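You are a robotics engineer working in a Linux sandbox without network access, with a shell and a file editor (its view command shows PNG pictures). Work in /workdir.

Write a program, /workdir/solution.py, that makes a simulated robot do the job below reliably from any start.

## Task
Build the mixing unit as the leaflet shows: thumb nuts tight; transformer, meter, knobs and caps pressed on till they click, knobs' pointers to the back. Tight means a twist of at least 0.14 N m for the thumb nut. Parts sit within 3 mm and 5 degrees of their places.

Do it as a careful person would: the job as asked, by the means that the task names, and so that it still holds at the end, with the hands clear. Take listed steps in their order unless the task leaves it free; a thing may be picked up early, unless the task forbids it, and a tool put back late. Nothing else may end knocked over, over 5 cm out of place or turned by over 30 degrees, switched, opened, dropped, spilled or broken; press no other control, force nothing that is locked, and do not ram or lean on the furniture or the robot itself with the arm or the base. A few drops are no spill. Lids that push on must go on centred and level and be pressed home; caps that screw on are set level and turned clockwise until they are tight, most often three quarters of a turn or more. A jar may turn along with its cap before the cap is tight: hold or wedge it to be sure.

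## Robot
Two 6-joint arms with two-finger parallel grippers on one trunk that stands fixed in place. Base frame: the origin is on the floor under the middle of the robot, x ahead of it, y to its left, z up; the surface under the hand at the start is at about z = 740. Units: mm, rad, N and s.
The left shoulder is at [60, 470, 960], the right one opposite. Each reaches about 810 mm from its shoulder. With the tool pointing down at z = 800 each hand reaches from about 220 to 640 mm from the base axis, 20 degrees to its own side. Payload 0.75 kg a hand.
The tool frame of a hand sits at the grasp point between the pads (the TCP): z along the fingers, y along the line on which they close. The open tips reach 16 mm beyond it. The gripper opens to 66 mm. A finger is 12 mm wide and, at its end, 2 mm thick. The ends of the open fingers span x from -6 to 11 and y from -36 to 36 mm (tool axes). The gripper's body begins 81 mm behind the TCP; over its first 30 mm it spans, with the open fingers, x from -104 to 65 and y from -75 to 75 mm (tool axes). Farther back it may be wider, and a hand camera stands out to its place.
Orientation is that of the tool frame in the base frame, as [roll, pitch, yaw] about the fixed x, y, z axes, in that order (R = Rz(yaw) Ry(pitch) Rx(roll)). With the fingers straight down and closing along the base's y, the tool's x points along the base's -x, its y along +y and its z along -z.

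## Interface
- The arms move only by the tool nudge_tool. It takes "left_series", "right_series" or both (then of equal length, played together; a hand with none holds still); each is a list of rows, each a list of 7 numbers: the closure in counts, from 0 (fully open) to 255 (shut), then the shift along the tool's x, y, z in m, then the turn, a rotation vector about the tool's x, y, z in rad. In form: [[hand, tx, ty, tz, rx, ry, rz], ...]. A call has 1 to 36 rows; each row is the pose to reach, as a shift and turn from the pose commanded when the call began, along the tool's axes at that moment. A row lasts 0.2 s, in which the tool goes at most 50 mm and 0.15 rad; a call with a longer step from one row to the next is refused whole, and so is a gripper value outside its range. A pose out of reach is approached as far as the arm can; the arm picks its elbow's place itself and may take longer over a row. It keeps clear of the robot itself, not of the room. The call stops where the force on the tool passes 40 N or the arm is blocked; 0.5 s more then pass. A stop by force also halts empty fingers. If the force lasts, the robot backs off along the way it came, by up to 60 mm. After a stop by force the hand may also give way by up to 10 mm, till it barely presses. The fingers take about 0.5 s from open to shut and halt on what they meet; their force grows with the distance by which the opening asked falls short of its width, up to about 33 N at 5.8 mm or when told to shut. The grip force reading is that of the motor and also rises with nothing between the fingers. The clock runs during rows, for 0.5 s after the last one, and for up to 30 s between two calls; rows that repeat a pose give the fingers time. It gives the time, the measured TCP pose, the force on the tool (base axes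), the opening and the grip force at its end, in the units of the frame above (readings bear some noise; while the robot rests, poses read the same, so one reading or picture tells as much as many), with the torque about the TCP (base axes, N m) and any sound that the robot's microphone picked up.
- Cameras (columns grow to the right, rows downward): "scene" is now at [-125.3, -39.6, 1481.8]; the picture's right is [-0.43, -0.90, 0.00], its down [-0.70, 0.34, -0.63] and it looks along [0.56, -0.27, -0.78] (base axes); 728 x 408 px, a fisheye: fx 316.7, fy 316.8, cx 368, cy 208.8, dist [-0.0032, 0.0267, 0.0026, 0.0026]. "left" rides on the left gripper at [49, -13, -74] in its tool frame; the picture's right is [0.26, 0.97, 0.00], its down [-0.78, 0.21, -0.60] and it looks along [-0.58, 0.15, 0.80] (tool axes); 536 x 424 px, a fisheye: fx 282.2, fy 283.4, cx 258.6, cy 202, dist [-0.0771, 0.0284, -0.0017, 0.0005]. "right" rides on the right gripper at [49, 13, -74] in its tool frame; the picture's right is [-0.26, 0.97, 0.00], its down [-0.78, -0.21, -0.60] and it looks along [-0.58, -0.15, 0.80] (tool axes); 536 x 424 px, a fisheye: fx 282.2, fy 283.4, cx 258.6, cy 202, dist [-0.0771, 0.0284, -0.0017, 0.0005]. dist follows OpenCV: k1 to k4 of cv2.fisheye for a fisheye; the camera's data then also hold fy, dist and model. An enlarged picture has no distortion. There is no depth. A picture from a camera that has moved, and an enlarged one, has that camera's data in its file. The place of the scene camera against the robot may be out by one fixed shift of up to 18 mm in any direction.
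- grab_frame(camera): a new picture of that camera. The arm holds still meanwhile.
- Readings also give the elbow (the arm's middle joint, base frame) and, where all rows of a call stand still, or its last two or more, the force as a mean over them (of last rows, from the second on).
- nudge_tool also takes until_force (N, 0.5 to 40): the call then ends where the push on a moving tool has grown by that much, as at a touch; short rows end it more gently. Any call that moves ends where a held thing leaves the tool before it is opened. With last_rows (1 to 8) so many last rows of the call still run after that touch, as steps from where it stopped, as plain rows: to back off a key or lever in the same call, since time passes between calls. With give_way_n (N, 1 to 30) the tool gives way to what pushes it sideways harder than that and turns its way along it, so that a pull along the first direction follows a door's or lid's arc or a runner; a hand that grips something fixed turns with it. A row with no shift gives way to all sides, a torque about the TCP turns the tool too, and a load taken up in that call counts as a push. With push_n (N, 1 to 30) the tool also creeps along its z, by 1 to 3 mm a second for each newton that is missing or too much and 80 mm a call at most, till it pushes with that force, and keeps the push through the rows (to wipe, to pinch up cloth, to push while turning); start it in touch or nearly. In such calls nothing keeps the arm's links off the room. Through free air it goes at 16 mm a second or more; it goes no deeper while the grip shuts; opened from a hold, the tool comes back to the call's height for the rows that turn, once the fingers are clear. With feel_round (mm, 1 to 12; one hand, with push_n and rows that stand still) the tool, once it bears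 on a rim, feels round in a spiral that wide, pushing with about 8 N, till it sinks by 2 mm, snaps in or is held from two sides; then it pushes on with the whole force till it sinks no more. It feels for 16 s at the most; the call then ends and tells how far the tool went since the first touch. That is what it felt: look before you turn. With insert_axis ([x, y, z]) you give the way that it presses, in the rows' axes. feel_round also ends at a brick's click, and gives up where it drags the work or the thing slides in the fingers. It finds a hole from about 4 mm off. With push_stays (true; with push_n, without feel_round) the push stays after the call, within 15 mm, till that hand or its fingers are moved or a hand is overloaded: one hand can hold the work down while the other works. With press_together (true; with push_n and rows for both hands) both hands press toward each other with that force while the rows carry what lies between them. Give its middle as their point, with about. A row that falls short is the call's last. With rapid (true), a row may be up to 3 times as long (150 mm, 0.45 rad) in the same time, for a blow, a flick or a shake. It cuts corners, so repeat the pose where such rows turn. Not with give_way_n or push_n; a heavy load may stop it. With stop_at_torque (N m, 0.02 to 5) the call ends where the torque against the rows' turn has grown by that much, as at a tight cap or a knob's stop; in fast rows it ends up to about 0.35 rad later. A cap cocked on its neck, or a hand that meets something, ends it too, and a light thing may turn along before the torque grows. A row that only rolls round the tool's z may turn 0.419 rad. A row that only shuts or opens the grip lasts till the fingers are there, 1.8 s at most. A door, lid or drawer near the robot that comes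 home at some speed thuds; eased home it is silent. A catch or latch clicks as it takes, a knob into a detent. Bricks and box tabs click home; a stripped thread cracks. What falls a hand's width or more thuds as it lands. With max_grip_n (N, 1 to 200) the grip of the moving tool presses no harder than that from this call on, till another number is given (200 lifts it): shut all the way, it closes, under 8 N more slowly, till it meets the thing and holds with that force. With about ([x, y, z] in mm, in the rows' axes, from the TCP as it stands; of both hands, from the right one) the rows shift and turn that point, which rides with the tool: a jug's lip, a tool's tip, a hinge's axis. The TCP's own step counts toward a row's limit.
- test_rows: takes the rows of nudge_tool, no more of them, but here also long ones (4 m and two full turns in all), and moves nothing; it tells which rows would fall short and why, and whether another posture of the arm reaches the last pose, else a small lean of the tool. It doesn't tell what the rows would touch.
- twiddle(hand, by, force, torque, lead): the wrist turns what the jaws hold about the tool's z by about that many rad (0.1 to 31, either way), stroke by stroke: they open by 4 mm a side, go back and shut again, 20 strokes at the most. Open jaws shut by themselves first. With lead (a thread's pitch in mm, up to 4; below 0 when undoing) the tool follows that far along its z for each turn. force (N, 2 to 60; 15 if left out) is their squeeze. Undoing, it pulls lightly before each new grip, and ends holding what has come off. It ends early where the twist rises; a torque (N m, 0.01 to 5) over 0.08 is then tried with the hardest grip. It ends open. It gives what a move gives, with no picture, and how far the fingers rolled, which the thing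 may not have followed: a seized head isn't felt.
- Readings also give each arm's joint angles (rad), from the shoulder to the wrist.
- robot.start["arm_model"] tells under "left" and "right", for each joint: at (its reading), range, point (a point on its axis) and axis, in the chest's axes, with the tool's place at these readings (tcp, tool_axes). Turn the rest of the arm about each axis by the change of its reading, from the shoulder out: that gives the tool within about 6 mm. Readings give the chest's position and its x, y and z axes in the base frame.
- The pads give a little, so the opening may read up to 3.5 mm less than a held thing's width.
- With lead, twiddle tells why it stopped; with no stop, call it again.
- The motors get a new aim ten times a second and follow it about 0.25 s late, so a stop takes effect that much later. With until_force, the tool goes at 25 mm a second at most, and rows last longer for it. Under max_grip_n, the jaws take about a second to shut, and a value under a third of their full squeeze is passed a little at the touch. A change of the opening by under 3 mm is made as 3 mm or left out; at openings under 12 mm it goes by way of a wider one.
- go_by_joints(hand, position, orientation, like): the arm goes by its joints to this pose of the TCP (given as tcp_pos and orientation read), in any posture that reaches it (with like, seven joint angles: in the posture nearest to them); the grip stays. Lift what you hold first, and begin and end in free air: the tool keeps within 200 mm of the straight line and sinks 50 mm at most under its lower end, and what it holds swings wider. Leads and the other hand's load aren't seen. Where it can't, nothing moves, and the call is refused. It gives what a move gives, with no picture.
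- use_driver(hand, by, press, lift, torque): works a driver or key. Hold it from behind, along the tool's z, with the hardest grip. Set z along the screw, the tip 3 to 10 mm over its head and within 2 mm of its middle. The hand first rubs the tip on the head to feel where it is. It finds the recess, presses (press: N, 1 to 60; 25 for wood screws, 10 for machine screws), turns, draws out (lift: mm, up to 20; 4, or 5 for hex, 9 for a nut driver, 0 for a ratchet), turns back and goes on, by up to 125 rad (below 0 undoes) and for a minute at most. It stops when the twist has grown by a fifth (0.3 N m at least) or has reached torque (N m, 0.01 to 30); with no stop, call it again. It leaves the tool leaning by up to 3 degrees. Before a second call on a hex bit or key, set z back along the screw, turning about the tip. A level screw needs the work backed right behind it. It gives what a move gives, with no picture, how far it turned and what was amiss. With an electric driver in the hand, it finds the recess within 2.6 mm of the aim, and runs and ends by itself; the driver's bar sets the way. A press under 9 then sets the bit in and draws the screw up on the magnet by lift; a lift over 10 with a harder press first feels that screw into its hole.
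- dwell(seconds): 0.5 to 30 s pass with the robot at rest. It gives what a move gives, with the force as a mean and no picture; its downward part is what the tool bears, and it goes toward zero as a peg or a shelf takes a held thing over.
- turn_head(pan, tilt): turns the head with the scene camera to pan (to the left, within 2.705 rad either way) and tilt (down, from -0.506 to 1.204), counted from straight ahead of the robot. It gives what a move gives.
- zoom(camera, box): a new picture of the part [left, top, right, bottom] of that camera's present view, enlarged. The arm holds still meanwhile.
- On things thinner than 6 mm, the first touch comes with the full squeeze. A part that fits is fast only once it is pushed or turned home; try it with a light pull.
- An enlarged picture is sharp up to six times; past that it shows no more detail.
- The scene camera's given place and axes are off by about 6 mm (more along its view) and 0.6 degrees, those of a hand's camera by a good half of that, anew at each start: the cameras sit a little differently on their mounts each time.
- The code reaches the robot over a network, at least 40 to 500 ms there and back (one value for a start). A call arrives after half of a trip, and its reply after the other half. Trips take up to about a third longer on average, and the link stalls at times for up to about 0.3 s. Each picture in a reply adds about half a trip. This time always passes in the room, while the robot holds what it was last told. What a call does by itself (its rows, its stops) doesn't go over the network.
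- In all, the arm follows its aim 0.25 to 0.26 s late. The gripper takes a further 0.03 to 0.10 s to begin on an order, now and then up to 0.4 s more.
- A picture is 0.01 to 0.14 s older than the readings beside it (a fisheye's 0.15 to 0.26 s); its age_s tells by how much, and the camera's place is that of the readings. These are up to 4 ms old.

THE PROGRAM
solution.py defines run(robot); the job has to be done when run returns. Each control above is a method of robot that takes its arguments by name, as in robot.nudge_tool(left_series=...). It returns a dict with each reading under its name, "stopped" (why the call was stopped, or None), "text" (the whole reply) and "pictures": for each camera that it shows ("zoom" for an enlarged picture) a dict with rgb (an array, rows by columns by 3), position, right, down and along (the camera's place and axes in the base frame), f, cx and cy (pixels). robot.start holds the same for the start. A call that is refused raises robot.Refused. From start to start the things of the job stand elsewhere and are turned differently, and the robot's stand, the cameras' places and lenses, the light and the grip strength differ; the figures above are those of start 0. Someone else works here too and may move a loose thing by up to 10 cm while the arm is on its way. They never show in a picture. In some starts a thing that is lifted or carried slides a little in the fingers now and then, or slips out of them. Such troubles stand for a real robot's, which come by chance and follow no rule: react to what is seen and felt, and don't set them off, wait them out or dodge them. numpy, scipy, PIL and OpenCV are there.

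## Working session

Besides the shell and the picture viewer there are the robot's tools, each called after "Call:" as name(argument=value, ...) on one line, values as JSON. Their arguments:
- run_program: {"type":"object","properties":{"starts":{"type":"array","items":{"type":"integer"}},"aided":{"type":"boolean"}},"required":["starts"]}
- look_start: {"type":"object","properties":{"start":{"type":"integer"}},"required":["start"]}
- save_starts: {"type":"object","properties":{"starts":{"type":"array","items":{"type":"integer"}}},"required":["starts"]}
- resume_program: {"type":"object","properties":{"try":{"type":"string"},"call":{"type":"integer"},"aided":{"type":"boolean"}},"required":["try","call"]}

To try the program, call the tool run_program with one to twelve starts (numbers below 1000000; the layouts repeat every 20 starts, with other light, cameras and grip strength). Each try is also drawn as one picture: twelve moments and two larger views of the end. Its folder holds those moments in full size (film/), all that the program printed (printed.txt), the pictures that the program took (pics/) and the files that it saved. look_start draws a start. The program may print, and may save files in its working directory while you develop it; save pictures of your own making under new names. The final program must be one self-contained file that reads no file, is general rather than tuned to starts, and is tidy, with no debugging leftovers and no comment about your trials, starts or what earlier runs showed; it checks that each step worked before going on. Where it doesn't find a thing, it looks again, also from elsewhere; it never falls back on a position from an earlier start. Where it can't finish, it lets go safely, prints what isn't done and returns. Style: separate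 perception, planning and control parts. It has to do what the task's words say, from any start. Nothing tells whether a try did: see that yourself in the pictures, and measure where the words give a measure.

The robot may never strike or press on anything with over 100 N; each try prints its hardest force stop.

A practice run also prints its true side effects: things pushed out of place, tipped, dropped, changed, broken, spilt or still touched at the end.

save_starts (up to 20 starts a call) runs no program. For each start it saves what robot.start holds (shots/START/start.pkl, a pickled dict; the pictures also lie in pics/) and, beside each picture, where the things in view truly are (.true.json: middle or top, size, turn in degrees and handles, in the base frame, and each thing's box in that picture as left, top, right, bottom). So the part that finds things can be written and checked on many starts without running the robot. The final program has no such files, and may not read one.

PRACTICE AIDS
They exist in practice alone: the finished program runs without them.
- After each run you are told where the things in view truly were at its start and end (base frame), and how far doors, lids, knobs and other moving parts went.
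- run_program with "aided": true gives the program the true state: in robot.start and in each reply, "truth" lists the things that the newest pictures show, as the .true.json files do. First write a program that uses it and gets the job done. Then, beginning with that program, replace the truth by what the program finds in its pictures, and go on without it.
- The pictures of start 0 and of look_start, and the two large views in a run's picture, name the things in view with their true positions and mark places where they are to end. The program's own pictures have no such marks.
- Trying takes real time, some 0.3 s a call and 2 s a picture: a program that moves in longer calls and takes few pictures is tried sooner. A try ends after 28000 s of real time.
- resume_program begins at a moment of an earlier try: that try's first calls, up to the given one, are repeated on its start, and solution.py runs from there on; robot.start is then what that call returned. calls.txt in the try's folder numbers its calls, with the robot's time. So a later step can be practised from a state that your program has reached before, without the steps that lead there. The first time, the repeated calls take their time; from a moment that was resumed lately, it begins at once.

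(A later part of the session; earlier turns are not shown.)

```bash
cd /workdir; cat src/l_grips.py
```

```text
# =====================================================================================
# Planning: how to hold a thing, where to put it down, and from where to look at it
# =====================================================================================

HOVER, FINGER_GAP = 38.0, 9.0
UPRIGHT_LEANS = np.array([0, 12, -12, 24, -24, 34]) * DEG
TURNING_LEANS = np.outer([1, -1], [0, 12, 24, 34, 42, 49, 56, 64, 75, 90, 110, 130, 140, 150, 180]).ravel()[1:-1] * DEG
FINE_LEANS = np.arange(-54, 55, 6) * DEG
Plan = namedtuple("Plan", "cost hand grip goal")


class Grip:
    """The pose G of the tool in the frame of the thing that it holds, the pose in which it comes to it, and the width.

    The fingers come so many spare mm wider than that, and sink by so much more before they shut. Its rests are the
    turns in which the thing may be put down, each with a cost: upright, so near to it that it tips up, lying, or on its head.
    """

    spares, sink = (13, 8), 0.0

    def __init__(self, point, yaw, lean, width, cost=0.0, depth=0.0):
        R = tool_axes(yaw, lean, yaw)
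        self.G = self.coming = pose(R, point + R[:, 2] * depth - R @ PAD)
        self.width, self.cost = width, cost
        self.rests = [(rz(yaw) @ ry(tilt * DEG) @ rz(-yaw), cost)
                      for tilt, cost in ((0, 0), (14, 0.2), (-14, 0.2), (90, 4), (-90, 4), (180, 8))]
        self.opening = None

    def slanted(self, turn, cost):
        """The same grip for fingers that come turned by this rotation vector, and square the thing as they close."""
        other = copy.copy(self)
        other.coming, other.cost = turned(self.G, rot(turn), apply(self.G, PAD)), self.cost + cost
        return other

    def variants(self, up):
        """The grip itself and, where its fingers would close aslant, one that comes more level."""
        yield self
        line = self.G[:3, 1]
        if 4 * DEG < abs(np.arcsin(line @ up)) < 30 * DEG:
            yield self.slanted(unit(np.cross(up, line)) * np.clip(np.arcsin(line @ up), -13 * DEG, 13 * DEG), 0.4)


def board_grips(for_seating):
    """Grips on flat bodies nearly level with the board's middle, across which it can't swing."""
    bodies = [((*MASTER_AT, 5.5), 15.7)] if for_seating else [((-14, y, 6.5), 11.7) for y in CHANNELS.values()]
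    for point, width in bodies:
        for lean in np.arange(-32, 37, 4) * DEG:
            for yaw in (0, np.pi):
                grip = Grip(point + EZ * 4 * abs(lean), yaw, lean, width)
                grip.sink = 3.5
                yield grip


def panel_grips(for_seating):
    """Grips with the tips down on the plate, on a handle's front leg, which leans flat against the inner finger.

    That finger is turned a little towards the panel's middle, or the panel would swing about the closing line.
    """
    side = -1 if for_seating else 1
    for lean, cost in ((6, 0.0), (13, 0.05), (0, 0.05), (20, 0.15), (-10, 0.4)):
        yaw = side * (6 + 0.1 * lean) * DEG
        grip = Grip(np.array([-32.5, 117 * side, 7.5]), yaw, lean * DEG, 8.0, cost)
        grip.G = grip.coming = turned(grip.G, rot(rz(yaw) @ EX * -side * TAPER), apply(grip.G, PAD))
        grip.spares, grip.sink = (11,), 6.0
        yield grip


def shoving_poses(case, way):
    """Poses of the open fingers 12 mm short of a wall of the case, first those that don't wedge on its rim."""
    half = abs(way[:2]) @ case.size / 2
    pulls = [(half - 3, -11), (half - 3, 0), *((-half, lean) for lean in (-11, 0, 12, 24, 36))]
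    pushes = [(-half, lean) for lean in (20, 30, 10, 38, 46)]
    yaw, options = (0.0, pulls) if way[0] < 0 else (heading(way), pushes)
    for wall, lean in options:
        poses = (Grip(way * (wall - back) + EZ * 32, yaw, lean * DEG, 0.0).G for back in range(12, 50))
        yield from islice((P for P in poses if finger_room(P, FULL_OPENING, [(case.shape, np.eye(4))]) > 11), 1)


def part_grips(part, leans):
    """Grips on the sides of a part, leaning about the line on which the fingers close.

    A knob has twenty flats, and a corner at its pointer. Held by the corners it would turn in the fingers.
    """
    kind = part.kind
    first = 9 * DEG if part.period else heading(part.T[2, :3])
    spins = first + np.arange(0, 360, (9 if part.tilt > STEEP else 18) if kind.is_round else 90) * DEG
    deepest = min(4.0, kind.middle[2] - 5)
    for spin in spins:
        crosswise = kind.period > 0 and abs(np.cos(spin)) < 0.45
        width = kind.size[0 if crosswise else 1]
        for lean in leans:
            for less in (0, 2.2, 4.4):
                point, depth = (kind.middle - EZ * less, deepest) if part.T[2, 2] < -0.8 else (kind.middle, deepest - less)
                yield from Grip(point, spin, lean, width, 0.06 * less ** 2 + 0.25 * crosswise, depth).variants(part.T[2, :3])


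def end_grips(part):
    """Grips on the ends of a part that lies on its side, which serve to get it out of a tight place."""
    kind, up = part.kind, part.T[2, :3]
    if not kind.is_round:
        up = max((EX, -EX, EY, -EY), key=up.dot)
    for axis in (EZ, -EZ) if part.tilt > STEEP else ():
        ahead = unit(np.cross(axis, up))
        lying = pose(np.c_[ahead, axis, np.cross(ahead, axis)], EZ * kind.height / 2)
        for lean, less in grid(UPRIGHT_LEANS, [0, 3, 5.5, 7.5]):
            grip = Grip(np.zeros(3), 0.0, lean, kind.height, 0.5 + 0.03 * less ** 2, 5 - less)
            grip.G = grip.coming = lying @ grip.G
            grip.rests = [(lying[:3, :3].T, 4)]
            yield from grip.variants(part.T[2, :3])


def usual_grips(part):
    return chain(part_grips(part, TURNING_LEANS), end_grips(part))


def slanting_grips(part):
    """Grips whose fingers come aslant and tip the part as they close; they serve where no other fits."""
    for grip in chain(part_grips(part, FINE_LEANS), end_grips(part)):
        for slant in (0, 7, -7, 14, -14) if grip.coming is grip.G else ():
            yield grip.slanted(grip.G[:3, 0] * slant * DEG, abs(slant) / 10)


def as_held(grip, T):
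    """Where a thing that lay at T in the tool's frame lies once the fingers have squared it and drawn it between them."""
    point = apply(grip.G, PAD)
    T = turned(T, turn_onto(T[:3, :3] @ grip.G[:3, 1], EY), apply(T, point))
    return shifted(T, -EY * apply(T, point)[1])


def way_up(T):
    """The direction nearest to straight up in which the open fingers leave what is between them."""
    return unit(EZ - T[2, 1] * T[:3, 1])


def awkwardness(arm, poses):
    """A cost for each pose of the tool: it grows with the lean, the stretch of the arm and the turn of the wrist."""
    wrists = poses[:, :3, 3] - poses[:, :3, 2] * HAND + EZ * HOVER - arm.shoulder
    stretch = np.linalg.norm(wrists, axis=1)
    lean = np.arccos(np.clip(-poses[:, 2, 2], -1, 1))
    turn = wrap(np.arctan2(-poses[:, 0, 1], poses[:, 1, 1]) - np.arctan2(wrists[:, 1], wrists[:, 0]))
    cost = 0.2 * lean + (lean / 0.8) ** 2 + 0.03 * turn ** 2 + (np.maximum(stretch - 550, 0) / 60) ** 2
    return np.where((stretch < WRIST_REACH) & (lean < 1.0), cost, np.inf)


def can_reach_in(arm, T, opening, obstacles):
    """Whether the open hand can come down to a pose."""
    poses = [shifted(T, way_up(T) * height) for height in (0, 12, HOVER)]
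    return (all(joint_room(arm, P) > 0 for P in poses)
            and all(finger_room(P, opening, obstacles, 3) > 2.2 and arm_room(arm, P, obstacles, 11) > 10 for P in poses))


def clear_above(T, opening, obstacles):
    """The pose over a grip at which the fingers are well clear of everything."""
    poses = [shifted(T, way_up(T) * height) for height in np.arange(HOVER, 90, 8)]
    return next((P for P in poses if finger_room(P, opening, obstacles) > 13), poses[-1])


def carries(arm, start, grips, goals, around_start, around_goal):
    """The grips and goals with which the arm can take a thing from its start and leave it, the best first.

    goals gives, for a grip, the poses at which the thing may be left and their costs.
    """
    options = []
    for grip in grips:
        T = start @ grip.coming
        failures = sum(shift < 10 and turn < 0.25 for shift, turn in (gap(T, other) for other in arm.failed_grips))
        taking = grip.cost + awkwardness(arm, T[None])[0] + 2 * failures
        if np.isfinite(taking):
            poses, costs = goals(grip)
            costs = costs + taking + awkwardness(arm, poses @ grip.G)
            options += [(costs[i], grip, poses[i]) for i in np.argsort(costs)[:60] if np.isfinite(costs[i])]
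    for cost, grip, goal in sorted(options, key=lambda option: option[0]):
        if grip.opening is None:
            grip.opening = next((grip.width + spare for spare in grip.spares
                                 if can_reach_in(arm, start @ grip.coming, grip.width + spare, around_start)), 0)
        if grip.opening and can_reach_in(arm, goal @ grip.G, grip.width + FINGER_GAP, around_goal):
            yield Plan(cost, arm.name, grip, goal)


def seat_goals(seat, period):
    """A seat in each of the turns that are as good."""
    poses = np.array([seat @ pose(rz(spin)) for spin in np.arange(0, 6.28, period or 20 * DEG)])
    return lambda grip: (poses, np.zeros(len(poses)))


def footprint(fixture, T):
    """Points that cover the underside of the case, the board or the panel."""
    a, b = np.array(fixture.size) / 2
    return apply(T, grid(np.linspace(-a, a, 19), np.linspace(-b, b, 27), [5]))


def free_spots(arm, mat, things, near):
    """Clear places on the mat in easy reach of an arm, with a cost that grows as they are cramped or far from a point."""
    points = apply(mat, grid(np.arange(-145, 150, 10), np.arange(-410, 420, 10), [0]))
    reach = np.linalg.norm((points - arm.shoulder)[:, :2], axis=1)
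    points = points[(reach > 280) & (reach < 572)]
    room = np.min([shape.distance(apply(inv(T), points + EZ * 6)) for shape, T in things], 0)
    costs = np.maximum(55 - room, 0) / 40 + np.linalg.norm(points - near, axis=1) / 250
    spots = []
    for i in np.argsort(costs):
        if len(spots) < 7 and room[i] > 26 and all(norm(points[i] - other) > 35 for other, _ in spots):
            spots.append((points[i], costs[i]))
    return spots


def stands(T):
    return T[2, 2] > 0.9


def resting_goals(kind, spots):
    """A part on free spots, in each of a grip's rests."""
    def goals(grip):
        poses, costs = [], []
        for R, cost in grip.rests:
            T = pose(R, -R @ kind.middle * (1, 1, 0) - EZ * (kind.skin @ R.T)[:, 2].min())
            for spot, cramp in spots:
                poses.append(pose(p=spot) @ YAWS @ T)
                costs.append(np.full(len(YAWS), cost + cramp))
        return np.concatenate(poses), np.concatenate(costs)
    return goals


YAWS = np.array([pose(rz(yaw)) for yaw in np.arange(0, 360, 24) * DEG])


def plan_view(arm, mount, point, obstacles, screens, side=None, distance=138.0, slant=32 * DEG, through=(14, 0, 16)):
    """A free pose from which the hand's camera sees a point at about this slant, from a given side or from any.

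    It looks past the screens as far as that can be done.
    """
    poses = np.array([view_pose(mount, point, distance, tool_axes(yaw, lean * DEG, yaw + aside * DEG), through)
                      for yaw in np.arange(0, 360, 20) * DEG for lean in (0, 12, 24, 36) for aside in (0, 60, -60, 180)])
    to_eye = unit(poses[:, :3, :3] @ mount[:3, 3] + poses[:, :3, 3] - point)
    if side is None:
        off = np.arccos(to_eye[:, 2]) - slant
    else:
        off = np.arccos(np.clip(to_eye @ (unit(side * (1, 1, 0)) * np.sin(slant) + EZ * np.cos(slant)), -1, 1))
    costs = 0.5 * awkwardness(arm, poses) + 6 * off ** 2
    for i in np.flatnonzero(np.isfinite(costs)):
        costs[i] += 0.25 * (13 - distance_to(screens, point + np.outer(np.arange(26, 110, 6), to_eye[i]), 13))
    return next((poses[i] for i in np.argsort(costs)
                 if np.isfinite(costs[i]) and is_free(arm, poses[i], 50, obstacles, 15)), None)
```

```bash
cd /workdir; cat src/n_hand.py
```

```text
# =====================================================================================
# Control: what a hand does with its arm and its camera
# =====================================================================================

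SEARCH = [(0, 0), (0, 0), (0.9, 0), (-0.9, 0), (0, 0.9), (0, -0.9), (0, 0), (1.1, 1.1), (-1.1, -1.1), (1.1, -1.1),
          (-1.1, 1.1)]
CARRY_HEIGHTS = (112.0, 100.0, 88.0, 76.0)
PRESSES = (8, 15, 22, 29, 35)
HARDEST_SHOVE = 22.0
ENTERED = 1.2
BEARING_TORQUE, TIGHT = 0.13, 0.21


class Hand:
    def __init__(self, bench, name):
        self.bench, self.name = bench, name
        self.arm = Arm(bench.robot, name)
        self.camera = HandCamera(bench.robot, self.arm)
        self.parked = False
        self.held = self.hold = self.grip = None

    # ----- free air -----

    def park_pose(self):
        return drawn_in(self.arm, (-60 if self.name == "left" else -100) * DEG, 185, 1000)

    def draw_back(self):
        """Clears the head's view before anything is known: first straight back from the walls, then in."""
        self.arm.send([shifted(self.arm.aim, (-120, 15 * self.arm.linkage.sense, 0))])
        self.arm.swing([self.arm.linkage.inverse(self.park_pose())])
        self.parked = True

    def park(self):
        if not self.parked:
            self._go(self.park_pose())
            self.parked = True

    def travel(self, goal):
        """Goes through free air to a pose, with the other arm out of the way."""
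        for other in self.bench.hands:
            if other is not self:
                other.park()
        self.parked = False
        self._go(goal)

    def _go(self, goal):
        load = [apply(self.hold, self.held.shape.rows[::8, :3])] if self.held else []
        stops = route(self.arm, goal, self.bench.obstacles(), load)
        if stops is None:
            raise Trouble("there is no free way for the arm")
        if not self.arm.swing([self.arm.calibration.joints_for(T) for T in stops]):
            raise Trouble("the arm was stopped on its way")

    def glide(self, T):
        if not self.arm.glide(T):
            raise Trouble("the hand was stopped on its way")
        self.feel_hold()

    def rise(self):
        self.glide(clear_above(self.arm.tool, self.arm.opening, self.bench.obstacles()))

    def calibrate(self):
        """Learns where the camera sits, and where the hand truly is, from looks at the large things."""
        arm, camera = self.arm, self.camera
        arm.calibration, camera.mount = Calibration(arm.linkage), camera.given_mount
        views = calibration_views(arm, camera.mount, self.bench.fixtures, self.bench.obstacles(), 10)
        self.travel(views[0][1])
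        fingers = []
        for opening in (46, 30, 14):
            arm.open_to(opening)
            fingers.append(camera.finger_view())
        score = camera.find_mount(fingers)
        log('mount', score, difference(camera.mount, camera.given_mount) * SC)
        if score < 0.6:
            raise Trouble(f"the {self.name} camera does not make out its fingers")
        arm.open_to(0)
        shots = []
        for fixture, T in views:
            self.travel(T)
            shots.append((fixture, fixture.T, camera.wide().in_frame(arm.tool), arm.joints))
        self.bench.look_from_head()
        if any(gap(fixture.T, T)[0] > 3 for fixture, T, *_ in shots):
            raise Trouble("something was moved during the calibration")
        for reach, rolls in ((45, (-0.05, 0, 0.05)), (20, (0,)), (8, (0,))):
            sightings = []
            for fixture, T, picture, q in shots:
                view = picture.in_frame(inv(arm.calibration.true_pose(q)))
                fit = locate(fixture.shape, T, [view], [8, 8, 8, 0.05, 0.05, 0.05], reach, rolls, view.camera[:3, 3])
                if fit.score > 0.6:
                    sightings.append((q, T @ inv(fit.T) @ view.camera))
            misfits = arm.calibration.learn(sightings, camera.mount) if sightings else np.zeros(0)
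            log('misfits', misfits, 'hand', arm.calibration.errors[18:] * SC)
        if (misfits < 3.5).sum() < max(5, 0.7 * len(shots)):
            raise Trouble(f"the {self.name} camera does not see things where the head saw them")

    # ----- looks -----

    def sight(self, fixture, wide=None):
        """The pose of the case, the board or the panel as the hand sees it from where it is."""
        wide = wide or self.camera.wide()
        fits, sigma = [], ASKEW if fixture.askew else [6, 6, 2, 0.012, 0.012, 0.04]
        for reach, rolls in ((12, (0,)), (50, (0, 0.06, -0.06, 0.13, -0.13))):
            if not fits or fits[0].score < fixture.sure:
                fits.append(locate(fixture.shape, fixture.T, [wide], sigma, reach, rolls))
        fit = max(fits, key=lambda fit: fit.score)
        log('    sight', fixture.name, [round(f.score, 2) for f in fits], fit.count, difference(fit.T, fixture.T) * SC)
        snap(wide, [(fixture.shape, fit.T)], 'sight')
        if fit.score < max(fixture.sure - 0.09, 0.6) or fit.count < 60:
            raise Trouble(f"the {fixture.name} is not where it was")
        fixture.T = fit.T if fixture.askew else laid_flat(fit.T)
        return fit.T

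    def close_up(self, point, width):
        return self.camera.enlarged(self.camera.wide(), point, width)

    def follow_up(self, thing):
        """Where a thing lies just now, as seen from over it."""
        if isinstance(thing, Fixture):
            return self.sight(thing)
        picture = self.close_up(thing.centre, 70)
        fit = track(thing.kind, thing.T, picture, [4, 4, 0.8, 0.02, 0.02, 0.2], 7)
        log('    track', round(fit.score, 2), difference(fit.T, thing.T) * SC)
        snap(picture, [(thing.shape, fit.T)], 'track')
        if fit.score < 0.55:
            raise Trouble(f"the {thing.name} is not where it was")
        thing.T = nearest_turn(thing.period, fit.T, thing.T)
        return thing.T

    @property
    def has_lost_hold(self):
        return self.held is not None and self.arm.opening < self.grip.width - 4.5

    def feel_hold(self):
        if self.has_lost_hold:
            raise Trouble(f"the {self.held.name} has slipped out of the grip")

    def check_hold(self, also=None):
        """Measures how the held thing lies in the hand; gives a wide picture and a close one that also shows a point."""
        self.feel_hold()
        wide, tool = self.camera.wide(), self.arm.tool
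        if isinstance(self.held, Fixture):
            close = wide
            picture = wide.in_frame(tool)
            fit = fit_held(self.held, self.hold, picture)
        else:
            middle = apply(tool @ self.hold, self.held.kind.middle)
            close = self.camera.enlarged(wide, *((middle, 62) if also is None else (0.6 * middle + 0.4 * also, 85)))
            picture = close.in_frame(tool)
            fit = fit_gripped(self.held, self.hold, picture)
        log('    hold', round(fit.score, 2), difference(fit.T @ inv(self.hold) @ pose(p=PAD), pose(p=PAD)) * SC, self.arm.opening, self.arm.reading('grasp_force'))
        snap(picture, [(self.held.shape, fit.T)], 'hold')
        if fit.score < (self.held.sure - 0.15 if close is wide else 0.45):
            raise Trouble(f"the {self.held.name} is not in the hand as it should be")
        self.hold = fit.T
        for picture in (wide, close):
            picture.blockers = picture.blockers + [(self.held.shape, tool @ self.hold, 1.5)]
        return wide, close

    # ----- taking and leaving -----

    def grasp(self, thing, grip):
        """Comes down on a thing and shuts the fingers on it; gives the pose that the tool was meant to have for that."""
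        arm = self.arm
        thing.inspected = False
        planned, T = thing.T, thing.T @ grip.coming
        arm.failed_grips.append(T)
        for _ in range(3):
            self.travel(clear_above(T, grip.opening, self.bench.obstacles()))
            arm.open_to(grip.opening)
            seen, before = self.follow_up(thing), T
            T = turned(planned @ grip.coming, rz(rotvec(seen @ inv(planned))[2]), apply(planned @ grip.coming, PAD))
            T = shifted(T, apply(seen @ grip.coming, PAD) - apply(T, PAD))
            if gap(seen, planned)[1] > 0.3 or arm_room(arm, T, self.bench.obstacles()) < 7 or joint_room(arm, T) < -1:
                raise Trouble(f"the {thing.name} does not lie as it seemed to")
            if gap(T, before)[0] < 10:
                break
        self.glide(shifted(T, way_up(T) * 14))
        self.glide(shifted(T, way_up(T) * 1.0))
        arm.settle(T, within=1.3, tries=2)
        log('    at grip', difference(arm.tool @ pose(p=PAD), T @ pose(p=PAD)) * SC)
        miss = norm(apply(arm.tool, PAD) - apply(T, PAD))
        if grip.sink:
            arm.dip(arm.tool[2, 3] - T[2, 3] + grip.sink)
        if miss > 4.5 or not -4 < arm.shut() - grip.width < 2.5:
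            log('    shut', arm.opening, grip.width)
            arm.open_to(grip.opening)
            self.rise()
            raise Trouble(f"the fingers did not close on the {thing.name} as they should")
        arm.failed_grips.pop()
        self.held, self.grip = thing, grip
        self.hold = as_held(grip, inv(arm.tool) @ seen)
        return T

    def take(self, thing, grip):
        """Grasps a thing and lifts it. The board or the panel is levelled as it rises, before it hangs by the grip alone."""
        T = shifted(self.grasp(thing, grip), EZ * HOVER)
        if isinstance(thing, Fixture):
            self.arm.load = (self.hold[:3, 3], -thing.weight * EZ)
            if thing.askew:
                T = self.level_over(thing.T)
            thing.T = thing.home = thing.home if thing.askew else thing.T
            thing.askew = False
        self.glide(T)
        self.check_hold()

    def let_go(self, wider=FINGER_GAP):
        """Opens the fingers and rises from what they held."""
        arm = self.arm
        self.held.T = arm.tool @ self.hold
        self.held, arm.load = None, NO_LOAD
        arm.open_to(arm.opening + wider)
        self.rise()

    def put_down(self, goal):
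        T = goal @ inv(self.hold)
        (self.glide if isinstance(self.held, Fixture) else self.travel)(shifted(T, EZ * HOVER))
        self.glide(shifted(T, EZ * 5))
        self.arm.dip(self.arm.tool[2, 3] - T[2, 3] + 1.5)
        log('    put', difference(self.arm.tool @ self.hold, goal) * SC)
        self.let_go()

    def back_off(self):
        """Rises clear of the work. If it holds the board or the panel well, it returns to over where that lay."""
        arm = self.arm
        if isinstance(self.held, Fixture):
            try:
                self.check_hold()
                return self.carry_to(self.held.T)
            except Trouble:
                self.abandon()
        if self.has_lost_hold:
            if self.held in self.bench.parts:
                self.bench.parts.remove(self.held)
                self.bench.lost_at = arm.tool[:3, 3] * (1, 1, 0) + EZ * MAT_TOP
            self.held = None
        if not self.parked and arm.tool[2, 3] < MAT_TOP + 125:
            self.glide(shifted(arm.tool, EZ * (MAT_TOP + 125 - arm.tool[2, 3])))

    def abandon(self):
        """Gives up the board or the panel. If it still hangs between the fingers, it is lowered onto whatever is below."""
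        arm, fixture, around = self.arm, self.held, self.bench.obstacles()
        T = arm.tool @ self.hold
        room = next(d for d in np.arange(0, 600, 3) if distance_to(around, footprint(fixture, T) - EZ * (5 + d)) < 5)
        log('   abandon', fixture.name, arm.opening, room, T[:3, 3])
        if arm.shut() > 2.5 and room > 6:
            arm.glide(shifted(arm.tool, -EZ * (room - 6)), 6.0, free=False)
        self.hold, fixture.askew = inv(arm.tool) @ shifted(T, -EZ * room), True
        self.let_go(22.0)

    def level_over(self, T):
        """The pose of the tool that holds the board or the panel level, high over a pose."""
        poses = [laid_flat(T, MAT_TOP + height) @ inv(self.hold) for height in CARRY_HEIGHTS]
        return next((P for P in poses if joint_room(self.arm, P) > 0), poses[-1])

    def carry_to(self, goal):
        """Levels the board or the panel, and carries it over all that stands on the mat to over a pose."""
        for _ in range(4):
            hold = self.hold
            self.glide(self.level_over(self.arm.tool @ hold))
            self.check_hold()
            if gap(hold, self.hold)[1] < 0.03:
                break
        self.glide(self.level_over(goal))

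    def put_aside(self):
        bench, thing = self.bench, self.held
        if isinstance(thing, Fixture):
            places = (shifted(thing.T, d) for d in sorted(grid(*[np.arange(-60, 61, 15)] * 2, [0]), key=norm))
            goal = next((T for T in places if distance_to(bench.things(), footprint(thing, T)) > 6), thing.T)
            self.carry_to(goal)
        else:
            spots = free_spots(bench.right.arm, bench.mat, bench.things(), thing.centre)
            poses, costs = resting_goals(thing.kind, spots)(self.grip)
            costs = costs + awkwardness(self.arm, poses @ inv(self.hold))
            goal = next((poses[i] for i in np.argsort(costs) if can_reach_in(
                self.arm, poses[i] @ inv(self.hold), self.grip.width + FINGER_GAP, bench.obstacles())), thing.T)
        self.put_down(goal)

    # ----- fitting -----

    def height_over(self, seat):
        return (self.arm.tool @ self.hold)[2, 3] - seat[2, 3]

    def dip_into(self, seat, entry, depth, lever, clearance=4.5):
        """Sets the held thing right over a seat, which it meets entry mm higher up, and lowers it by depth from there.

        A first dip through free air shows how much of a dip the shoulder's friction withholds.
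        """
        arm = self.arm
        ready = arm.before_dip(shifted(seat @ inv(self.hold), EZ * entry), clearance)
        if gap(ready, arm.tool)[0] > 4:
            self.glide(ready)
        arm.settle(ready, self.hold[:3, 3], lever, within=0.35 + lever / 1000, for_dip=True)
        arm.dip(self.height_over(seat) - entry - 1.2)
        withheld = np.clip(self.height_over(seat) - entry - 1.2, 0, 3)
        log('      withheld', round(self.height_over(seat) - entry - 1.2, 2), difference(arm.tool @ self.hold, seat)[:2])
        arm.dip(self.height_over(seat) - entry + depth + withheld)

    def enter_fixture(self, place, entry, clearance, aside):
        """Lowers the board or the panel into its place in the case, which shows best when it is so far aside."""
        arm, case, first_hold = self.arm, self.bench.case, self.hold
        for offset in SEARCH:
            self.glide(shifted(case.T @ place @ inv(self.hold), aside + EZ * entry))
            seat = self.sight(case, self.check_hold()[0]) @ place
            self.dip_into(shifted(seat, (*offset, 0)), entry, 4.5, 110.0, clearance)
            self.check_hold()
            log('   dip', offset, difference(arm.tool @ self.hold, seat) * SC, arm.reading('contact_force'))
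            if self.height_over(seat) > entry - 2.3:
                arm.work_down(np.zeros(3), (1.8, 1.8))
                self.check_hold()
                log('   circled', difference(arm.tool @ self.hold, seat) * SC, arm.reading('contact_force'))
            if self.height_over(seat) < entry - 2.3:
                arm.work_down((seat - arm.tool @ self.hold)[:3, 3] * (0.5, 0.5, 1) - EZ, (2, 4))
                self.check_hold()
                log('   sunk', difference(arm.tool @ self.hold, seat) * SC, arm.reading('contact_force'))
                if apply(arm.tool @ self.hold, self.held.corners)[:, 2].max() - seat[2, 3] < 0.6 * entry:
                    return
            self.glide(shifted(arm.tool, EZ * 28))
            self.check_hold()
            if gap(self.hold, first_hold)[1] > 0.13:
                raise Trouble(f"the {self.held.name} has turned in the fingers")
        raise Trouble(f"the {self.held.name} does not go in")

    def enter_part(self, seat, place):
        """Sets the held part on its seat, in the turn that the place has, and pushes it home."""
        arm, case = self.arm, self.bench.case
        shape = seat.shape_on(case.shape)
        caught = seat.entry - ENTERED - 1 if seat.kind is NUT else 0.62 * seat.entry

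        def beside():
            T = case.T @ place @ inv(self.hold)
            return shifted(T, EZ * (seat.entry + 12) - unit(T[:3, 0] * (1, 1, 0)) * (seat.kind.size.max() / 2 + 12))

        def aim():
            self.glide(beside())
            point = apply(case.T @ place, EZ * seat.entry)
            wide, close = self.check_hold(point)
            T = self.sight(case, wide)
            fit = fit_seat(shape, T, close, point)
            log('    seat', round(fit.score, 2), fit.count, difference(fit.T, T)[:3], fit.sigma[:3])
            snap(close, [(shape, fit.T)], 'seat')
            return (fit.T if fit.score > 0.45 else T) @ place

        self.travel(shifted(beside(), EZ * 25))
        for offset in SEARCH:
            if offset == (0, 0):
                T = aim()
            clicks = arm.clicks
            self.dip_into(shifted(T, (*offset, 0)), seat.entry, 3.5, 12.0)
            log('   dip', offset, 'sunk', round(seat.entry - self.height_over(T), 2), difference(arm.tool @ self.hold, T) * SC, arm.reading('contact_force'))
            if self.height_over(T) > seat.entry - ENTERED:
                arm.work_down(-EZ * 2.5, (1.4, 1.4))
                log('   circled', round(seat.entry - self.height_over(T), 2), difference(arm.tool @ self.hold, T) * SC, arm.reading('contact_force'))
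            if self.height_over(T) < seat.entry - ENTERED:
                arm.sink(self.height_over(T) - 3 * (seat.kind is NUT))
                log('   sunk', difference(arm.tool @ self.hold, T) * SC)
                if self.height_over(T) < caught and seat.kind is not NUT:
                    if seat.kind in (KNOB, MASTER) and arm.clicks == clicks:
                        self.turn_pointer(T)
                    if arm.clicks > clicks or self.press(self.height_over(T)):
                        return
                self.check_hold()
                if self.height_over(T) < caught:
                    return
            arm.dip(self.height_over(T) - seat.entry - 3.5)
        raise Trouble(f"the {self.held.name} does not go in")

    def turn_pointer(self, seat):
        """Turns the held knob on its shaft till it points as its seat does."""
        for _ in range(3):
            self.check_hold()
            knob = self.arm.tool @ self.hold
            off = rotvec(knob @ inv(seat))[2]
            log('   pointer', round(off / DEG, 1))
            if abs(off) < 2 * DEG:
                break
            self.arm.spin(self.arm.tool, knob[:3, 3], off)

    def press(self, depth):
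        """Presses so far down, harder each time; gives whether something clicked."""
        T, clicks = shifted(self.arm.tool, -EZ * depth), self.arm.clicks
        for force in PRESSES:
            free = self.arm.press(T, force)
            log('   press', force, difference(self.arm.tool, T) * SC, self.arm.reading('contact_force'), self.arm.clicks - clicks)
            if self.arm.clicks > clicks or not free:
                break
        return self.arm.clicks > clicks

    def come_down(self, point, opening, leans):
        """Brings the fingertips to a point on the unit, with as little turning as there is room for."""
        arm, around = self.arm, self.bench.obstacles(*self.bench.parts)
        poses = np.array([Grip(point, yaw, lean, 0.0).G for yaw in np.arange(0, 360, 15) * DEG for lean in leans])
        costs = awkwardness(arm, poses) + [0.3 * gap(T, arm.tool)[1] for T in poses]
        T = next((T for T in poses[np.argsort(costs)] if can_reach_in(arm, T, opening, around)), None)
        if T is None:
            raise Trouble("the hand can't reach down there")
        self.travel(shifted(T, EZ * HOVER))
        arm.open_to(opening)
        self.glide(shifted(T, EZ * 14))
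        self.glide(T)

    def press_top(self, part, depth):
        """Presses with the shut fingers on a part that stands so far proud; gives whether it clicked."""
        self.come_down(apply(part.T, EZ * (part.kind.height + 3)), 0.0, UPRIGHT_LEANS)
        clicked = self.press(depth + 3)
        self.rise()
        self.arm.open_to(45)
        return clicked

    def look_at_mounted(self, part, seat):
        """The pose of a part against the seat that it has been set on, or None if it is not to be seen there."""
        case = self.bench.case
        wide = self.camera.wide()
        T = self.sight(case, wide) @ seat.place
        close = self.camera.enlarged(wide, apply(T, part.kind.middle), 62)
        close.blockers = close.blockers + [(case.shape, T @ inv(seat.place), -0.3)]
        fits = [track(part.kind, T @ pose(p=EZ * height), close, [0.7, 0.7, 3, 0.015, 0.015, 0.1], 1.5)
                for height in np.linspace(0, seat.entry, 3)]
        fit = max(fits, key=lambda fit: fit.score)
        part.T = nearest_turn(part.kind.period, fit.T, T)
        log('   mounted', part.name, [round(f.score, 2) for f in fits], difference(part.T, T) * SC, [(t['centre'], t['foot_top_z'], t['yaw'], t['tilt']) for t in RB.lasttruth if norm(np.array(t['centre']) - part.centre) < 22 and part.kind.name in t['name']])
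        snap(close, [(part.shape, fit.T)], 'mounted')
        return inv(T) @ part.T if fit.score > 0.6 else None

    def screw_down(self, nut, free):
        """Runs a nut down its stud in strokes and tightens it. It is known to turn freely for so many rad."""
        arm, case, home = self.arm, self.bench.case, nut.centre
        wide_open = NUT.size[0] + 10

        def round_nut():
            return Grip(nut.centre - EZ * 3.5, heading(-arm.tool[:, 0]), 0.0, 0.0).G

        self.come_down(nut.centre - EZ * 3.5, wide_open, [0.0])
        for _ in range(14):
            arm.spin(round_nut(), nut.centre, free_turn(arm, round_nut(), nut.centre, -1, self.bench.obstacles()))
            fit = track(NUT, nut.T, self.close_up(nut.centre, 70), [3, 3, 1, 0.005, 0.005, 0.1], 6)
            if fit.score < 0.55:
                raise Trouble("the thumb nut is no longer between the fingers")
            case.T, nut.T = shifted(case.T, (fit.T - nut.T)[:3, 3] * (1, 1, 0)), fit.T
            arm.settle(round_nut(), within=0.7, tries=6)
            if abs(arm.shut() - NUT.size[0]) > 4:
                raise Trouble("the fingers did not close on the thumb nut")
            room = free_turn(arm, arm.tool, nut.centre, 1, self.bench.obstacles())
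            quick = min(room, free)
            if quick:
                back = np.clip(home - nut.centre, (-3, -3, 0), (3, 3, 0)) * (1, 1, 0) * quick / room
                arm.spin(arm.tool, nut.centre, quick, back - EZ * quick * NUT_LEAD, 0.13)
                free -= quick
            log('   stroke', round(fit.score, 2), nut.centre - home, round(quick, 1), arm.reading('torque'), arm.opening)
            tight = self.tighten(nut.centre, room - quick)
            if arm.opening < NUT.size[0] - 6:
                raise Trouble("the fingers have slipped off the thumb nut")
            arm.open_to(wide_open)
            if tight:
                return self.rise()
        raise Trouble("the thumb nut does not get tight")

    def tighten(self, centre, room):
        """Twists on step by step, for so many rad at most; gives whether the nut has withstood the full twist three times.

        The fingers pass on that much only just after the nut's flats, so the steps are small once something resists.
        """
        arm, start, angle, torques = self.arm, self.arm.tool, 0.0, [0.0]
        while angle < room and arm.opening > NUT.size[0] - 6:
            angle += 0.05 if max(torques[-12:]) > BEARING_TORQUE else 0.17
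            torques.append(arm.twist(shifted(turned(start, rz(-angle), centre), -EZ * angle * NUT_LEAD)))
            if sum(torque >= TIGHT for torque in torques[-24:]) >= 3:
                log('   tighten', round(angle, 1), torques, arm.opening)
                return True
        log('   not tight', round(angle, 1), torques, arm.opening)
        return False

    def shove(self, case, goal, way, P):
        """Slides the case one way to a pose, with the open fingers brought against a wall from the pose P in its frame.

        The push grows as the hand falls behind its line. That lies a little high, for a downward push jams the rubber feet.
        """
        arm = self.arm
        self.travel(case.T @ shifted(P, EZ * 45))
        arm.open_to(FULL_OPENING)
        self.glide(self.sight(case) @ P)
        touching = shifted(P, way * 12)
        start, end, way = case.T @ touching, goal @ touching, goal[:3, :3] @ way
        push = np.zeros(3)
        for _ in range(45):
            left = way @ (end - arm.tool)[:3, 3]
            T = shifted(blend(end, start, np.clip((left - 6) / gap(start, end)[0], 0, 1)), 2 * EZ)
            arm.load = (PAD, -push)
            if left < 3 or norm(push) > HARDEST_SHOVE or not arm.glide(T, free=False):
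                break
            log('   shove', push, round(left), difference(arm.tool, T) * SC, arm.reading('contact_force'))
            push += np.clip(0.22 * (T - arm.tool)[:3, 3], -1.5, 1.5)
            push[2] = max(push[2], -1.0)
        arm.load = NO_LOAD
        case.T = laid_flat(arm.tool @ inv(touching))
        self.glide(shifted(arm.tool, -way * 12))
        self.glide(shifted(arm.tool, EZ * 45))
        self.sight(case)
```

```bash
cd /workdir; cat src/p_job.py
```

```text
# =====================================================================================
# The job, step by step
# =====================================================================================

BOARD_PLACE, PANEL_PLACE = pose(p=(0, 0, BOARD_LEVEL)), pose(p=(0, 0, PANEL_LEVEL))
UPRIGHT_REACH = 573.0
FARTHEST_FORWARD, FARTHEST_RIGHT = 70.0, 70.0
TRIES = 6


class Job:
    def __init__(self, bench):
        self.bench, self.case, self.hand = bench, bench.case, bench.right
        self.troubled = False
        self.slid = np.zeros(3)
        self.mounted = {}
        self.clicked = set()

    def steps(self):
        """What is to be done, in the leaflet's order."""
        def fitting(step, seats):
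            return [(seat.name, partial(step, seat)) for seat in seats]

        return ([(f"calibration of the {hand.name} hand", hand.calibrate) for hand in self.bench.hands]
                + [("board", self.seat_board)] + fitting(self.press_on, BOARD_SEATS)
                + [("panel", self.seat_panel)] + fitting(self.screw_on, NUT_SEATS)
                + fitting(self.press_on, KNOB_SEATS + CAP_SEATS) + [("return of the unit to its place", self.push_case_back)])

    def attempt(self, step):
        """Tries a step a few times; gives whether it got done."""
        for _ in range(TRIES):
            try:
                if self.troubled:
                    self.bench.recover()
                    self.troubled = False
                step()
                return True
            except (Trouble, self.bench.robot.Refused, np.linalg.LinAlgError) as trouble:
                print(f"Trouble: {trouble}.")
                log('TROUBLE', trouble)
                self.troubled = True
        return False

    def carry_out(self):
        """Takes the steps till one fails, and then the hands clear; gives the names of those that are not done."""
        steps = self.steps()
        while steps and self.attempt(steps[0][1]):
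            steps.pop(0)
        self.attempt(self.bench.clear_hands)
        return [name for name, _ in steps]

    def stud_reach(self, T):
        """How far the right arm has to reach for the farthest stud of the case."""
        return np.linalg.norm((apply(T, np.c_[STUDS, np.zeros(4)]) - self.hand.arm.shoulder)[:, :2], axis=1).max()

    def slide_case(self, goal, way):
        """Has either hand slide the case along one of its axes."""
        case, start, around = self.case, self.case.T, self.bench.obstacles()
        for hand in self.bench.hands[::-1]:
            for P in shoving_poses(case, way):
                if (can_reach_in(hand.arm, start @ P, FULL_OPENING, around)
                        and can_reach_in(hand.arm, goal @ P, FULL_OPENING, around[:2])):
                    hand.shove(case, goal, way, P)
                    self.slid += (inv(start) @ case.T)[:3, 3]
                    return
        raise Trouble("the case is out of reach")

    def draw_case_near(self, way=-EX, limit=FARTHEST_FORWARD):
        """Slides the case till the upright right hand reaches all of its studs, but not off the mat."""
        mat = self.bench.mat
        for _ in range(3):
            square = pose(mat[:3, :3], self.case.T[:3, 3])
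            for needed in range(0, 200, 2):
                goal = square @ pose(p=way * needed)
                place = (inv(mat) @ goal)[:3, 3]
                if way @ place > limit or (place[0] < 22 and self.stud_reach(goal) < UPRIGHT_REACH):
                    break
            log('case needs', needed, way)
            if needed < 14:
                return
            self.slide_case(goal, way)

    def push_case_back(self):
        for axis in (EY, EX):
            if -axis @ self.slid > 15:
                self.slide_case(self.case.T @ pose(p=-axis * self.slid), axis)
        if self.slid.min() < -30:
            raise Trouble("the unit did not slide back")

    def plan_move(self, hand, fixture, grips, start, goal):
        around = self.bench.obstacles(fixture)
        return next(carries(hand.arm, start, grips, seat_goals(goal, 2 * np.pi),
                            around + [(fixture.shape, start)], around + [(fixture.shape, goal)]), None)

    def bring_near(self, fixture, grips, plan_from, cost):
        """Has the board or the panel set down where the right hand takes it at less than this cost, if that can be done."""
        bench, options = self.bench, []
        square = pose(bench.mat[:3, :3], (fixture.home if fixture.askew else fixture.T)[:3, 3])
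        for shift in grid(np.arange(-75, 46, 15), np.arange(-165, 106, 15), [0]):
            T = square @ pose(p=shift)
            on_mat = Ground(bench.mat).beyond_edges(T[:3, 3]).max() < -45
            if on_mat and distance_to(bench.obstacles(fixture)[:1] + bench.things(fixture), footprint(fixture, T) + EZ * 5) > 8:
                plan = plan_from(T)
                options += [(plan.cost + norm(shift) / 200, T)] if plan and plan.cost < cost else []
        moves = []
        for later, T in sorted(options, key=lambda option: option[0]):
            plans = filter(None, (self.plan_move(hand, fixture, grips(False), fixture.T, T) for hand in bench.hands))
            moves += [(later + 0.5 * plan.cost, plan) for plan in plans]
            if len(moves) > 8:
                break
        if moves:
            plan = min(moves, key=lambda move: move[0])[1]
            log('near', plan.hand, plan.goal[:2, 3] - fixture.T[:2, 3], plan.grip.G[:3, 3], angle_between(plan.grip.G[:3, 2], -EZ) / DEG)
            self.move(fixture, plan)

    def move(self, thing, plan):
        hand, on_top = getattr(self.bench, plan.hand), isinstance(thing, Fixture) and thing.askew
        hand.take(thing, plan.grip)
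        if on_top:
            hand.carry_to(plan.goal)
        hand.put_down(plan.goal)

    def lower_into_case(self, fixture, grips, place, entry, clearance, aside):
        """Seats the board or the panel, which meets its pegs or studs entry mm over its place."""
        def plan_from(T):
            return self.plan_move(hand, fixture, grips(True), T, self.case.T @ place)

        hand = self.hand
        self.draw_case_near()
        plan = plan_from(fixture.T)
        if not plan or plan.cost > (3.0 if fixture.askew else 1.7):
            self.bring_near(fixture, grips, plan_from, plan.cost - 0.3 if plan else np.inf)
            plan = plan_from(fixture.T)
        if not plan:
            raise Trouble(f"the {fixture.name} is out of reach")
        log('grip', plan.cost, angle_between(plan.grip.G[:3, 2], -EZ) / DEG)
        hand.take(fixture, plan.grip)
        hand.carry_to(shifted(plan.goal, aside))
        hand.sight(self.case, hand.check_hold()[0])
        hand.enter_fixture(place, entry, clearance, aside)
        hand.let_go()
        self.bench.fixtures.remove(fixture)
        self.case.shape.add(fixture.shape, place[:3, 3])
        self.case.shape.drop_covered_edges()

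    def seat_board(self):
        self.lower_into_case(self.bench.board, board_grips, BOARD_PLACE, PEG_TOP - BOARD_LEVEL, 4.5, EZ * 18)

    def seat_panel(self):
        self.lower_into_case(self.bench.panel, panel_grips, PANEL_PLACE, STUD_TOP - PANEL_LEVEL + 0.7, 9.5, np.array([15, 90, 18]))

    def plan_fit(self, part, seat, leans):
        if part.tilt > STEEP:
            return None
        goals = seat_goals(self.case.T @ seat.place, part.kind.period)
        grips = part_grips(part, leans)
        return next(carries(self.hand.arm, part.T, grips, goals, self.bench.obstacles(), self.bench.obstacles(part)), None)

    def relays(self, part, T):
        """The ways for either hand to take a part that lies at T and leave it on a free spot, the best first."""
        bench, moved = self.bench, Part(part.kind, part.colour, T)
        spots = free_spots(self.hand.arm, bench.mat, bench.things(part), moved.centre)
        around = bench.obstacles(part)
        for grips in (usual_grips, slanting_grips):
            yield from heapq.merge(*(carries(hand.arm, T, grips(moved), resting_goals(part.kind, spots),
                                             around + [(part.shape, T)], around)
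                                     for hand in bench.hands), key=lambda plan: plan.cost)

    def cost_to_stand(self, part, T):
        """What it costs to set a part upright from a pose. Less counts where there are several ways."""
        costs = [plan.cost for plan in islice(self.relays(part, T), 40) if stands(plan.goal)]
        return costs[0] + 3 / len(costs) ** 0.5 if costs else 20.0

    def plan_relay(self, part):
        """A move that leaves a part upright, or else the one after which it is best set upright."""
        plans = []
        for plan in islice(self.relays(part, part.T), 400):
            if stands(plan.goal):
                return plan
            if len(plans) < 14 and all(gap(plan.goal, other.goal)[1] > 0.6 or gap(plan.goal, other.goal)[0] > 50 for other in plans):
                plans.append(plan)
        if not plans:
            raise Trouble(f"the {part.name} is out of reach")
        return min(plans, key=lambda plan: plan.cost + self.cost_to_stand(part, plan.goal) + np.random.uniform(0, 0.3))

    def make_ready(self, seat):
        """Has a part laid anew till the right hand can take it for its seat; gives the part and the plan for that."""
        for moves in range(7):
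            part = self.bench.find(seat)
            plan = self.plan_fit(part, seat, UPRIGHT_LEANS[:None if moves else 3])
            if plan:
                return part, plan
            if self.bench.inspect_neighbours(part):
                continue
            plan = self.plan_relay(part)
            log('relay', part.name, plan.hand, round(plan.cost, 2), [round(angle_between((T @ plan.grip.G)[:3, 2], -EZ) / DEG) for T in (part.T, plan.goal)], plan.goal[:3, 3], plan.goal[2, 2])
            self.move(part, plan)
        raise Trouble(f"the {seat.name} does not come to stand within reach")

    def set_on(self, seat):
        """Fetches a part for a seat that has none yet, and sets it on."""
        hand = self.hand
        if seat in self.mounted:
            self.mounted[seat].T = self.case.T @ seat.place
            return
        part, plan = self.make_ready(seat)
        log('fit', part.name, round(plan.cost, 2), round(angle_between(plan.grip.G[:3, 2], -EZ) / DEG))
        hand.take(part, plan.grip)
        clicks = hand.arm.clicks
        hand.enter_part(seat, inv(self.case.T) @ plan.goal)
        self.mounted[seat] = part
        if hand.arm.clicks > clicks:
            self.clicked.add(seat)
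        hand.let_go()

    def look_at_seat(self, seat, expected=np.inf):
        """The pose of the part on a seat against its place. That it stands higher than expected has to show from all sides.

        One that has not clicked and can't be seen there is lost.
        """
        bench, hand, part = self.bench, self.hand, self.mounted[seat]
        middle = apply(self.case.T @ seat.place, part.kind.middle)
        views = (plan_view(hand.arm, hand.camera.mount, middle, bench.obstacles(), [], side) for side in (-EX, EY, -EY))
        here, offsets = hand.arm.tool, []
        for T in chain([here] * (norm(here[:3, 3] - middle) < 90), (T for T in views if T is not None)):
            if T is not here:
                hand.travel(T)
                hand.arm.open_to(50)
            offset = hand.look_at_mounted(part, seat)
            offsets += [] if offset is None else [offset]
            if offsets and offsets[-1][2, 3] < expected:
                break
        if offsets or seat in self.clicked:
            return min(offsets, key=lambda offset: offset[2, 3], default=np.eye(4))
        bench.parts.remove(self.mounted.pop(seat))
        bench.lost_at = middle
        raise Trouble(f"the {part.name} has not stayed on its seat")

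    def correct_pointer(self, seat, offset):
        """Turns a knob that sits on its shaft with this offset, if its pointer is not well to the back."""
        hand, knob = self.hand, self.mounted[seat]
        for _ in range(2):
            plan = abs(rotvec(offset)[2]) > 3 * DEG and self.plan_fit(knob, seat, UPRIGHT_LEANS)
            if plan:
                hand.grasp(knob, plan.grip)
                try:
                    hand.turn_pointer(hand.sight(self.case) @ seat.place)
                finally:
                    hand.let_go()
                offset = self.look_at_seat(seat)
        if abs(rotvec(offset)[2]) > 5 * DEG:
            raise Trouble(f"the {seat.name} does not point to the back")

    def join(self, seat):
        part = self.mounted[seat]
        self.bench.parts.remove(part)
        self.bench.open_seats.remove(seat)
        self.case.shape.add(part.shape, seat.place[:3, 3])

    def press_on(self, seat):
        self.draw_case_near()
        self.set_on(seat)
        if seat not in self.clicked and self.hand.press_top(self.mounted[seat], self.look_at_seat(seat)[2, 3]):
            self.clicked.add(seat)
        limit = min(seat.entry - 1, 2.5) if seat in self.clicked else 0.6
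        offset = self.look_at_seat(seat, limit)
        if offset[2, 3] > limit:
            self.clicked.discard(seat)
            raise Trouble(f"the {seat.name} has not gone home")
        if seat in KNOB_SEATS:
            self.correct_pointer(seat, offset)
        self.join(seat)

    def screw_on(self, seat):
        self.draw_case_near()
        self.draw_case_near(-EY, FARTHEST_RIGHT)
        free = 0.0 if seat in self.mounted else NUT_FREE_RUN
        self.set_on(seat)
        self.look_at_seat(seat)
        self.hand.screw_down(self.mounted[seat], free)
        if self.look_at_seat(seat, 2.5)[2, 3] > 2.5:
            raise Trouble("the thumb nut has seized before it is down")
        self.join(seat)


def run(robot):
    bench = Bench(robot)
    try:
        bench.survey()
    except Trouble as trouble:
        print(f"Nothing is done: {trouble}.")
        return
    left = Counter(Job(bench).carry_out())
    if left:
        print("Not done:", ", ".join(f"{name} ({count} times)" if count > 1 else name for name, count in left.items()))
    else:
        print("The mixing unit is built.")
```

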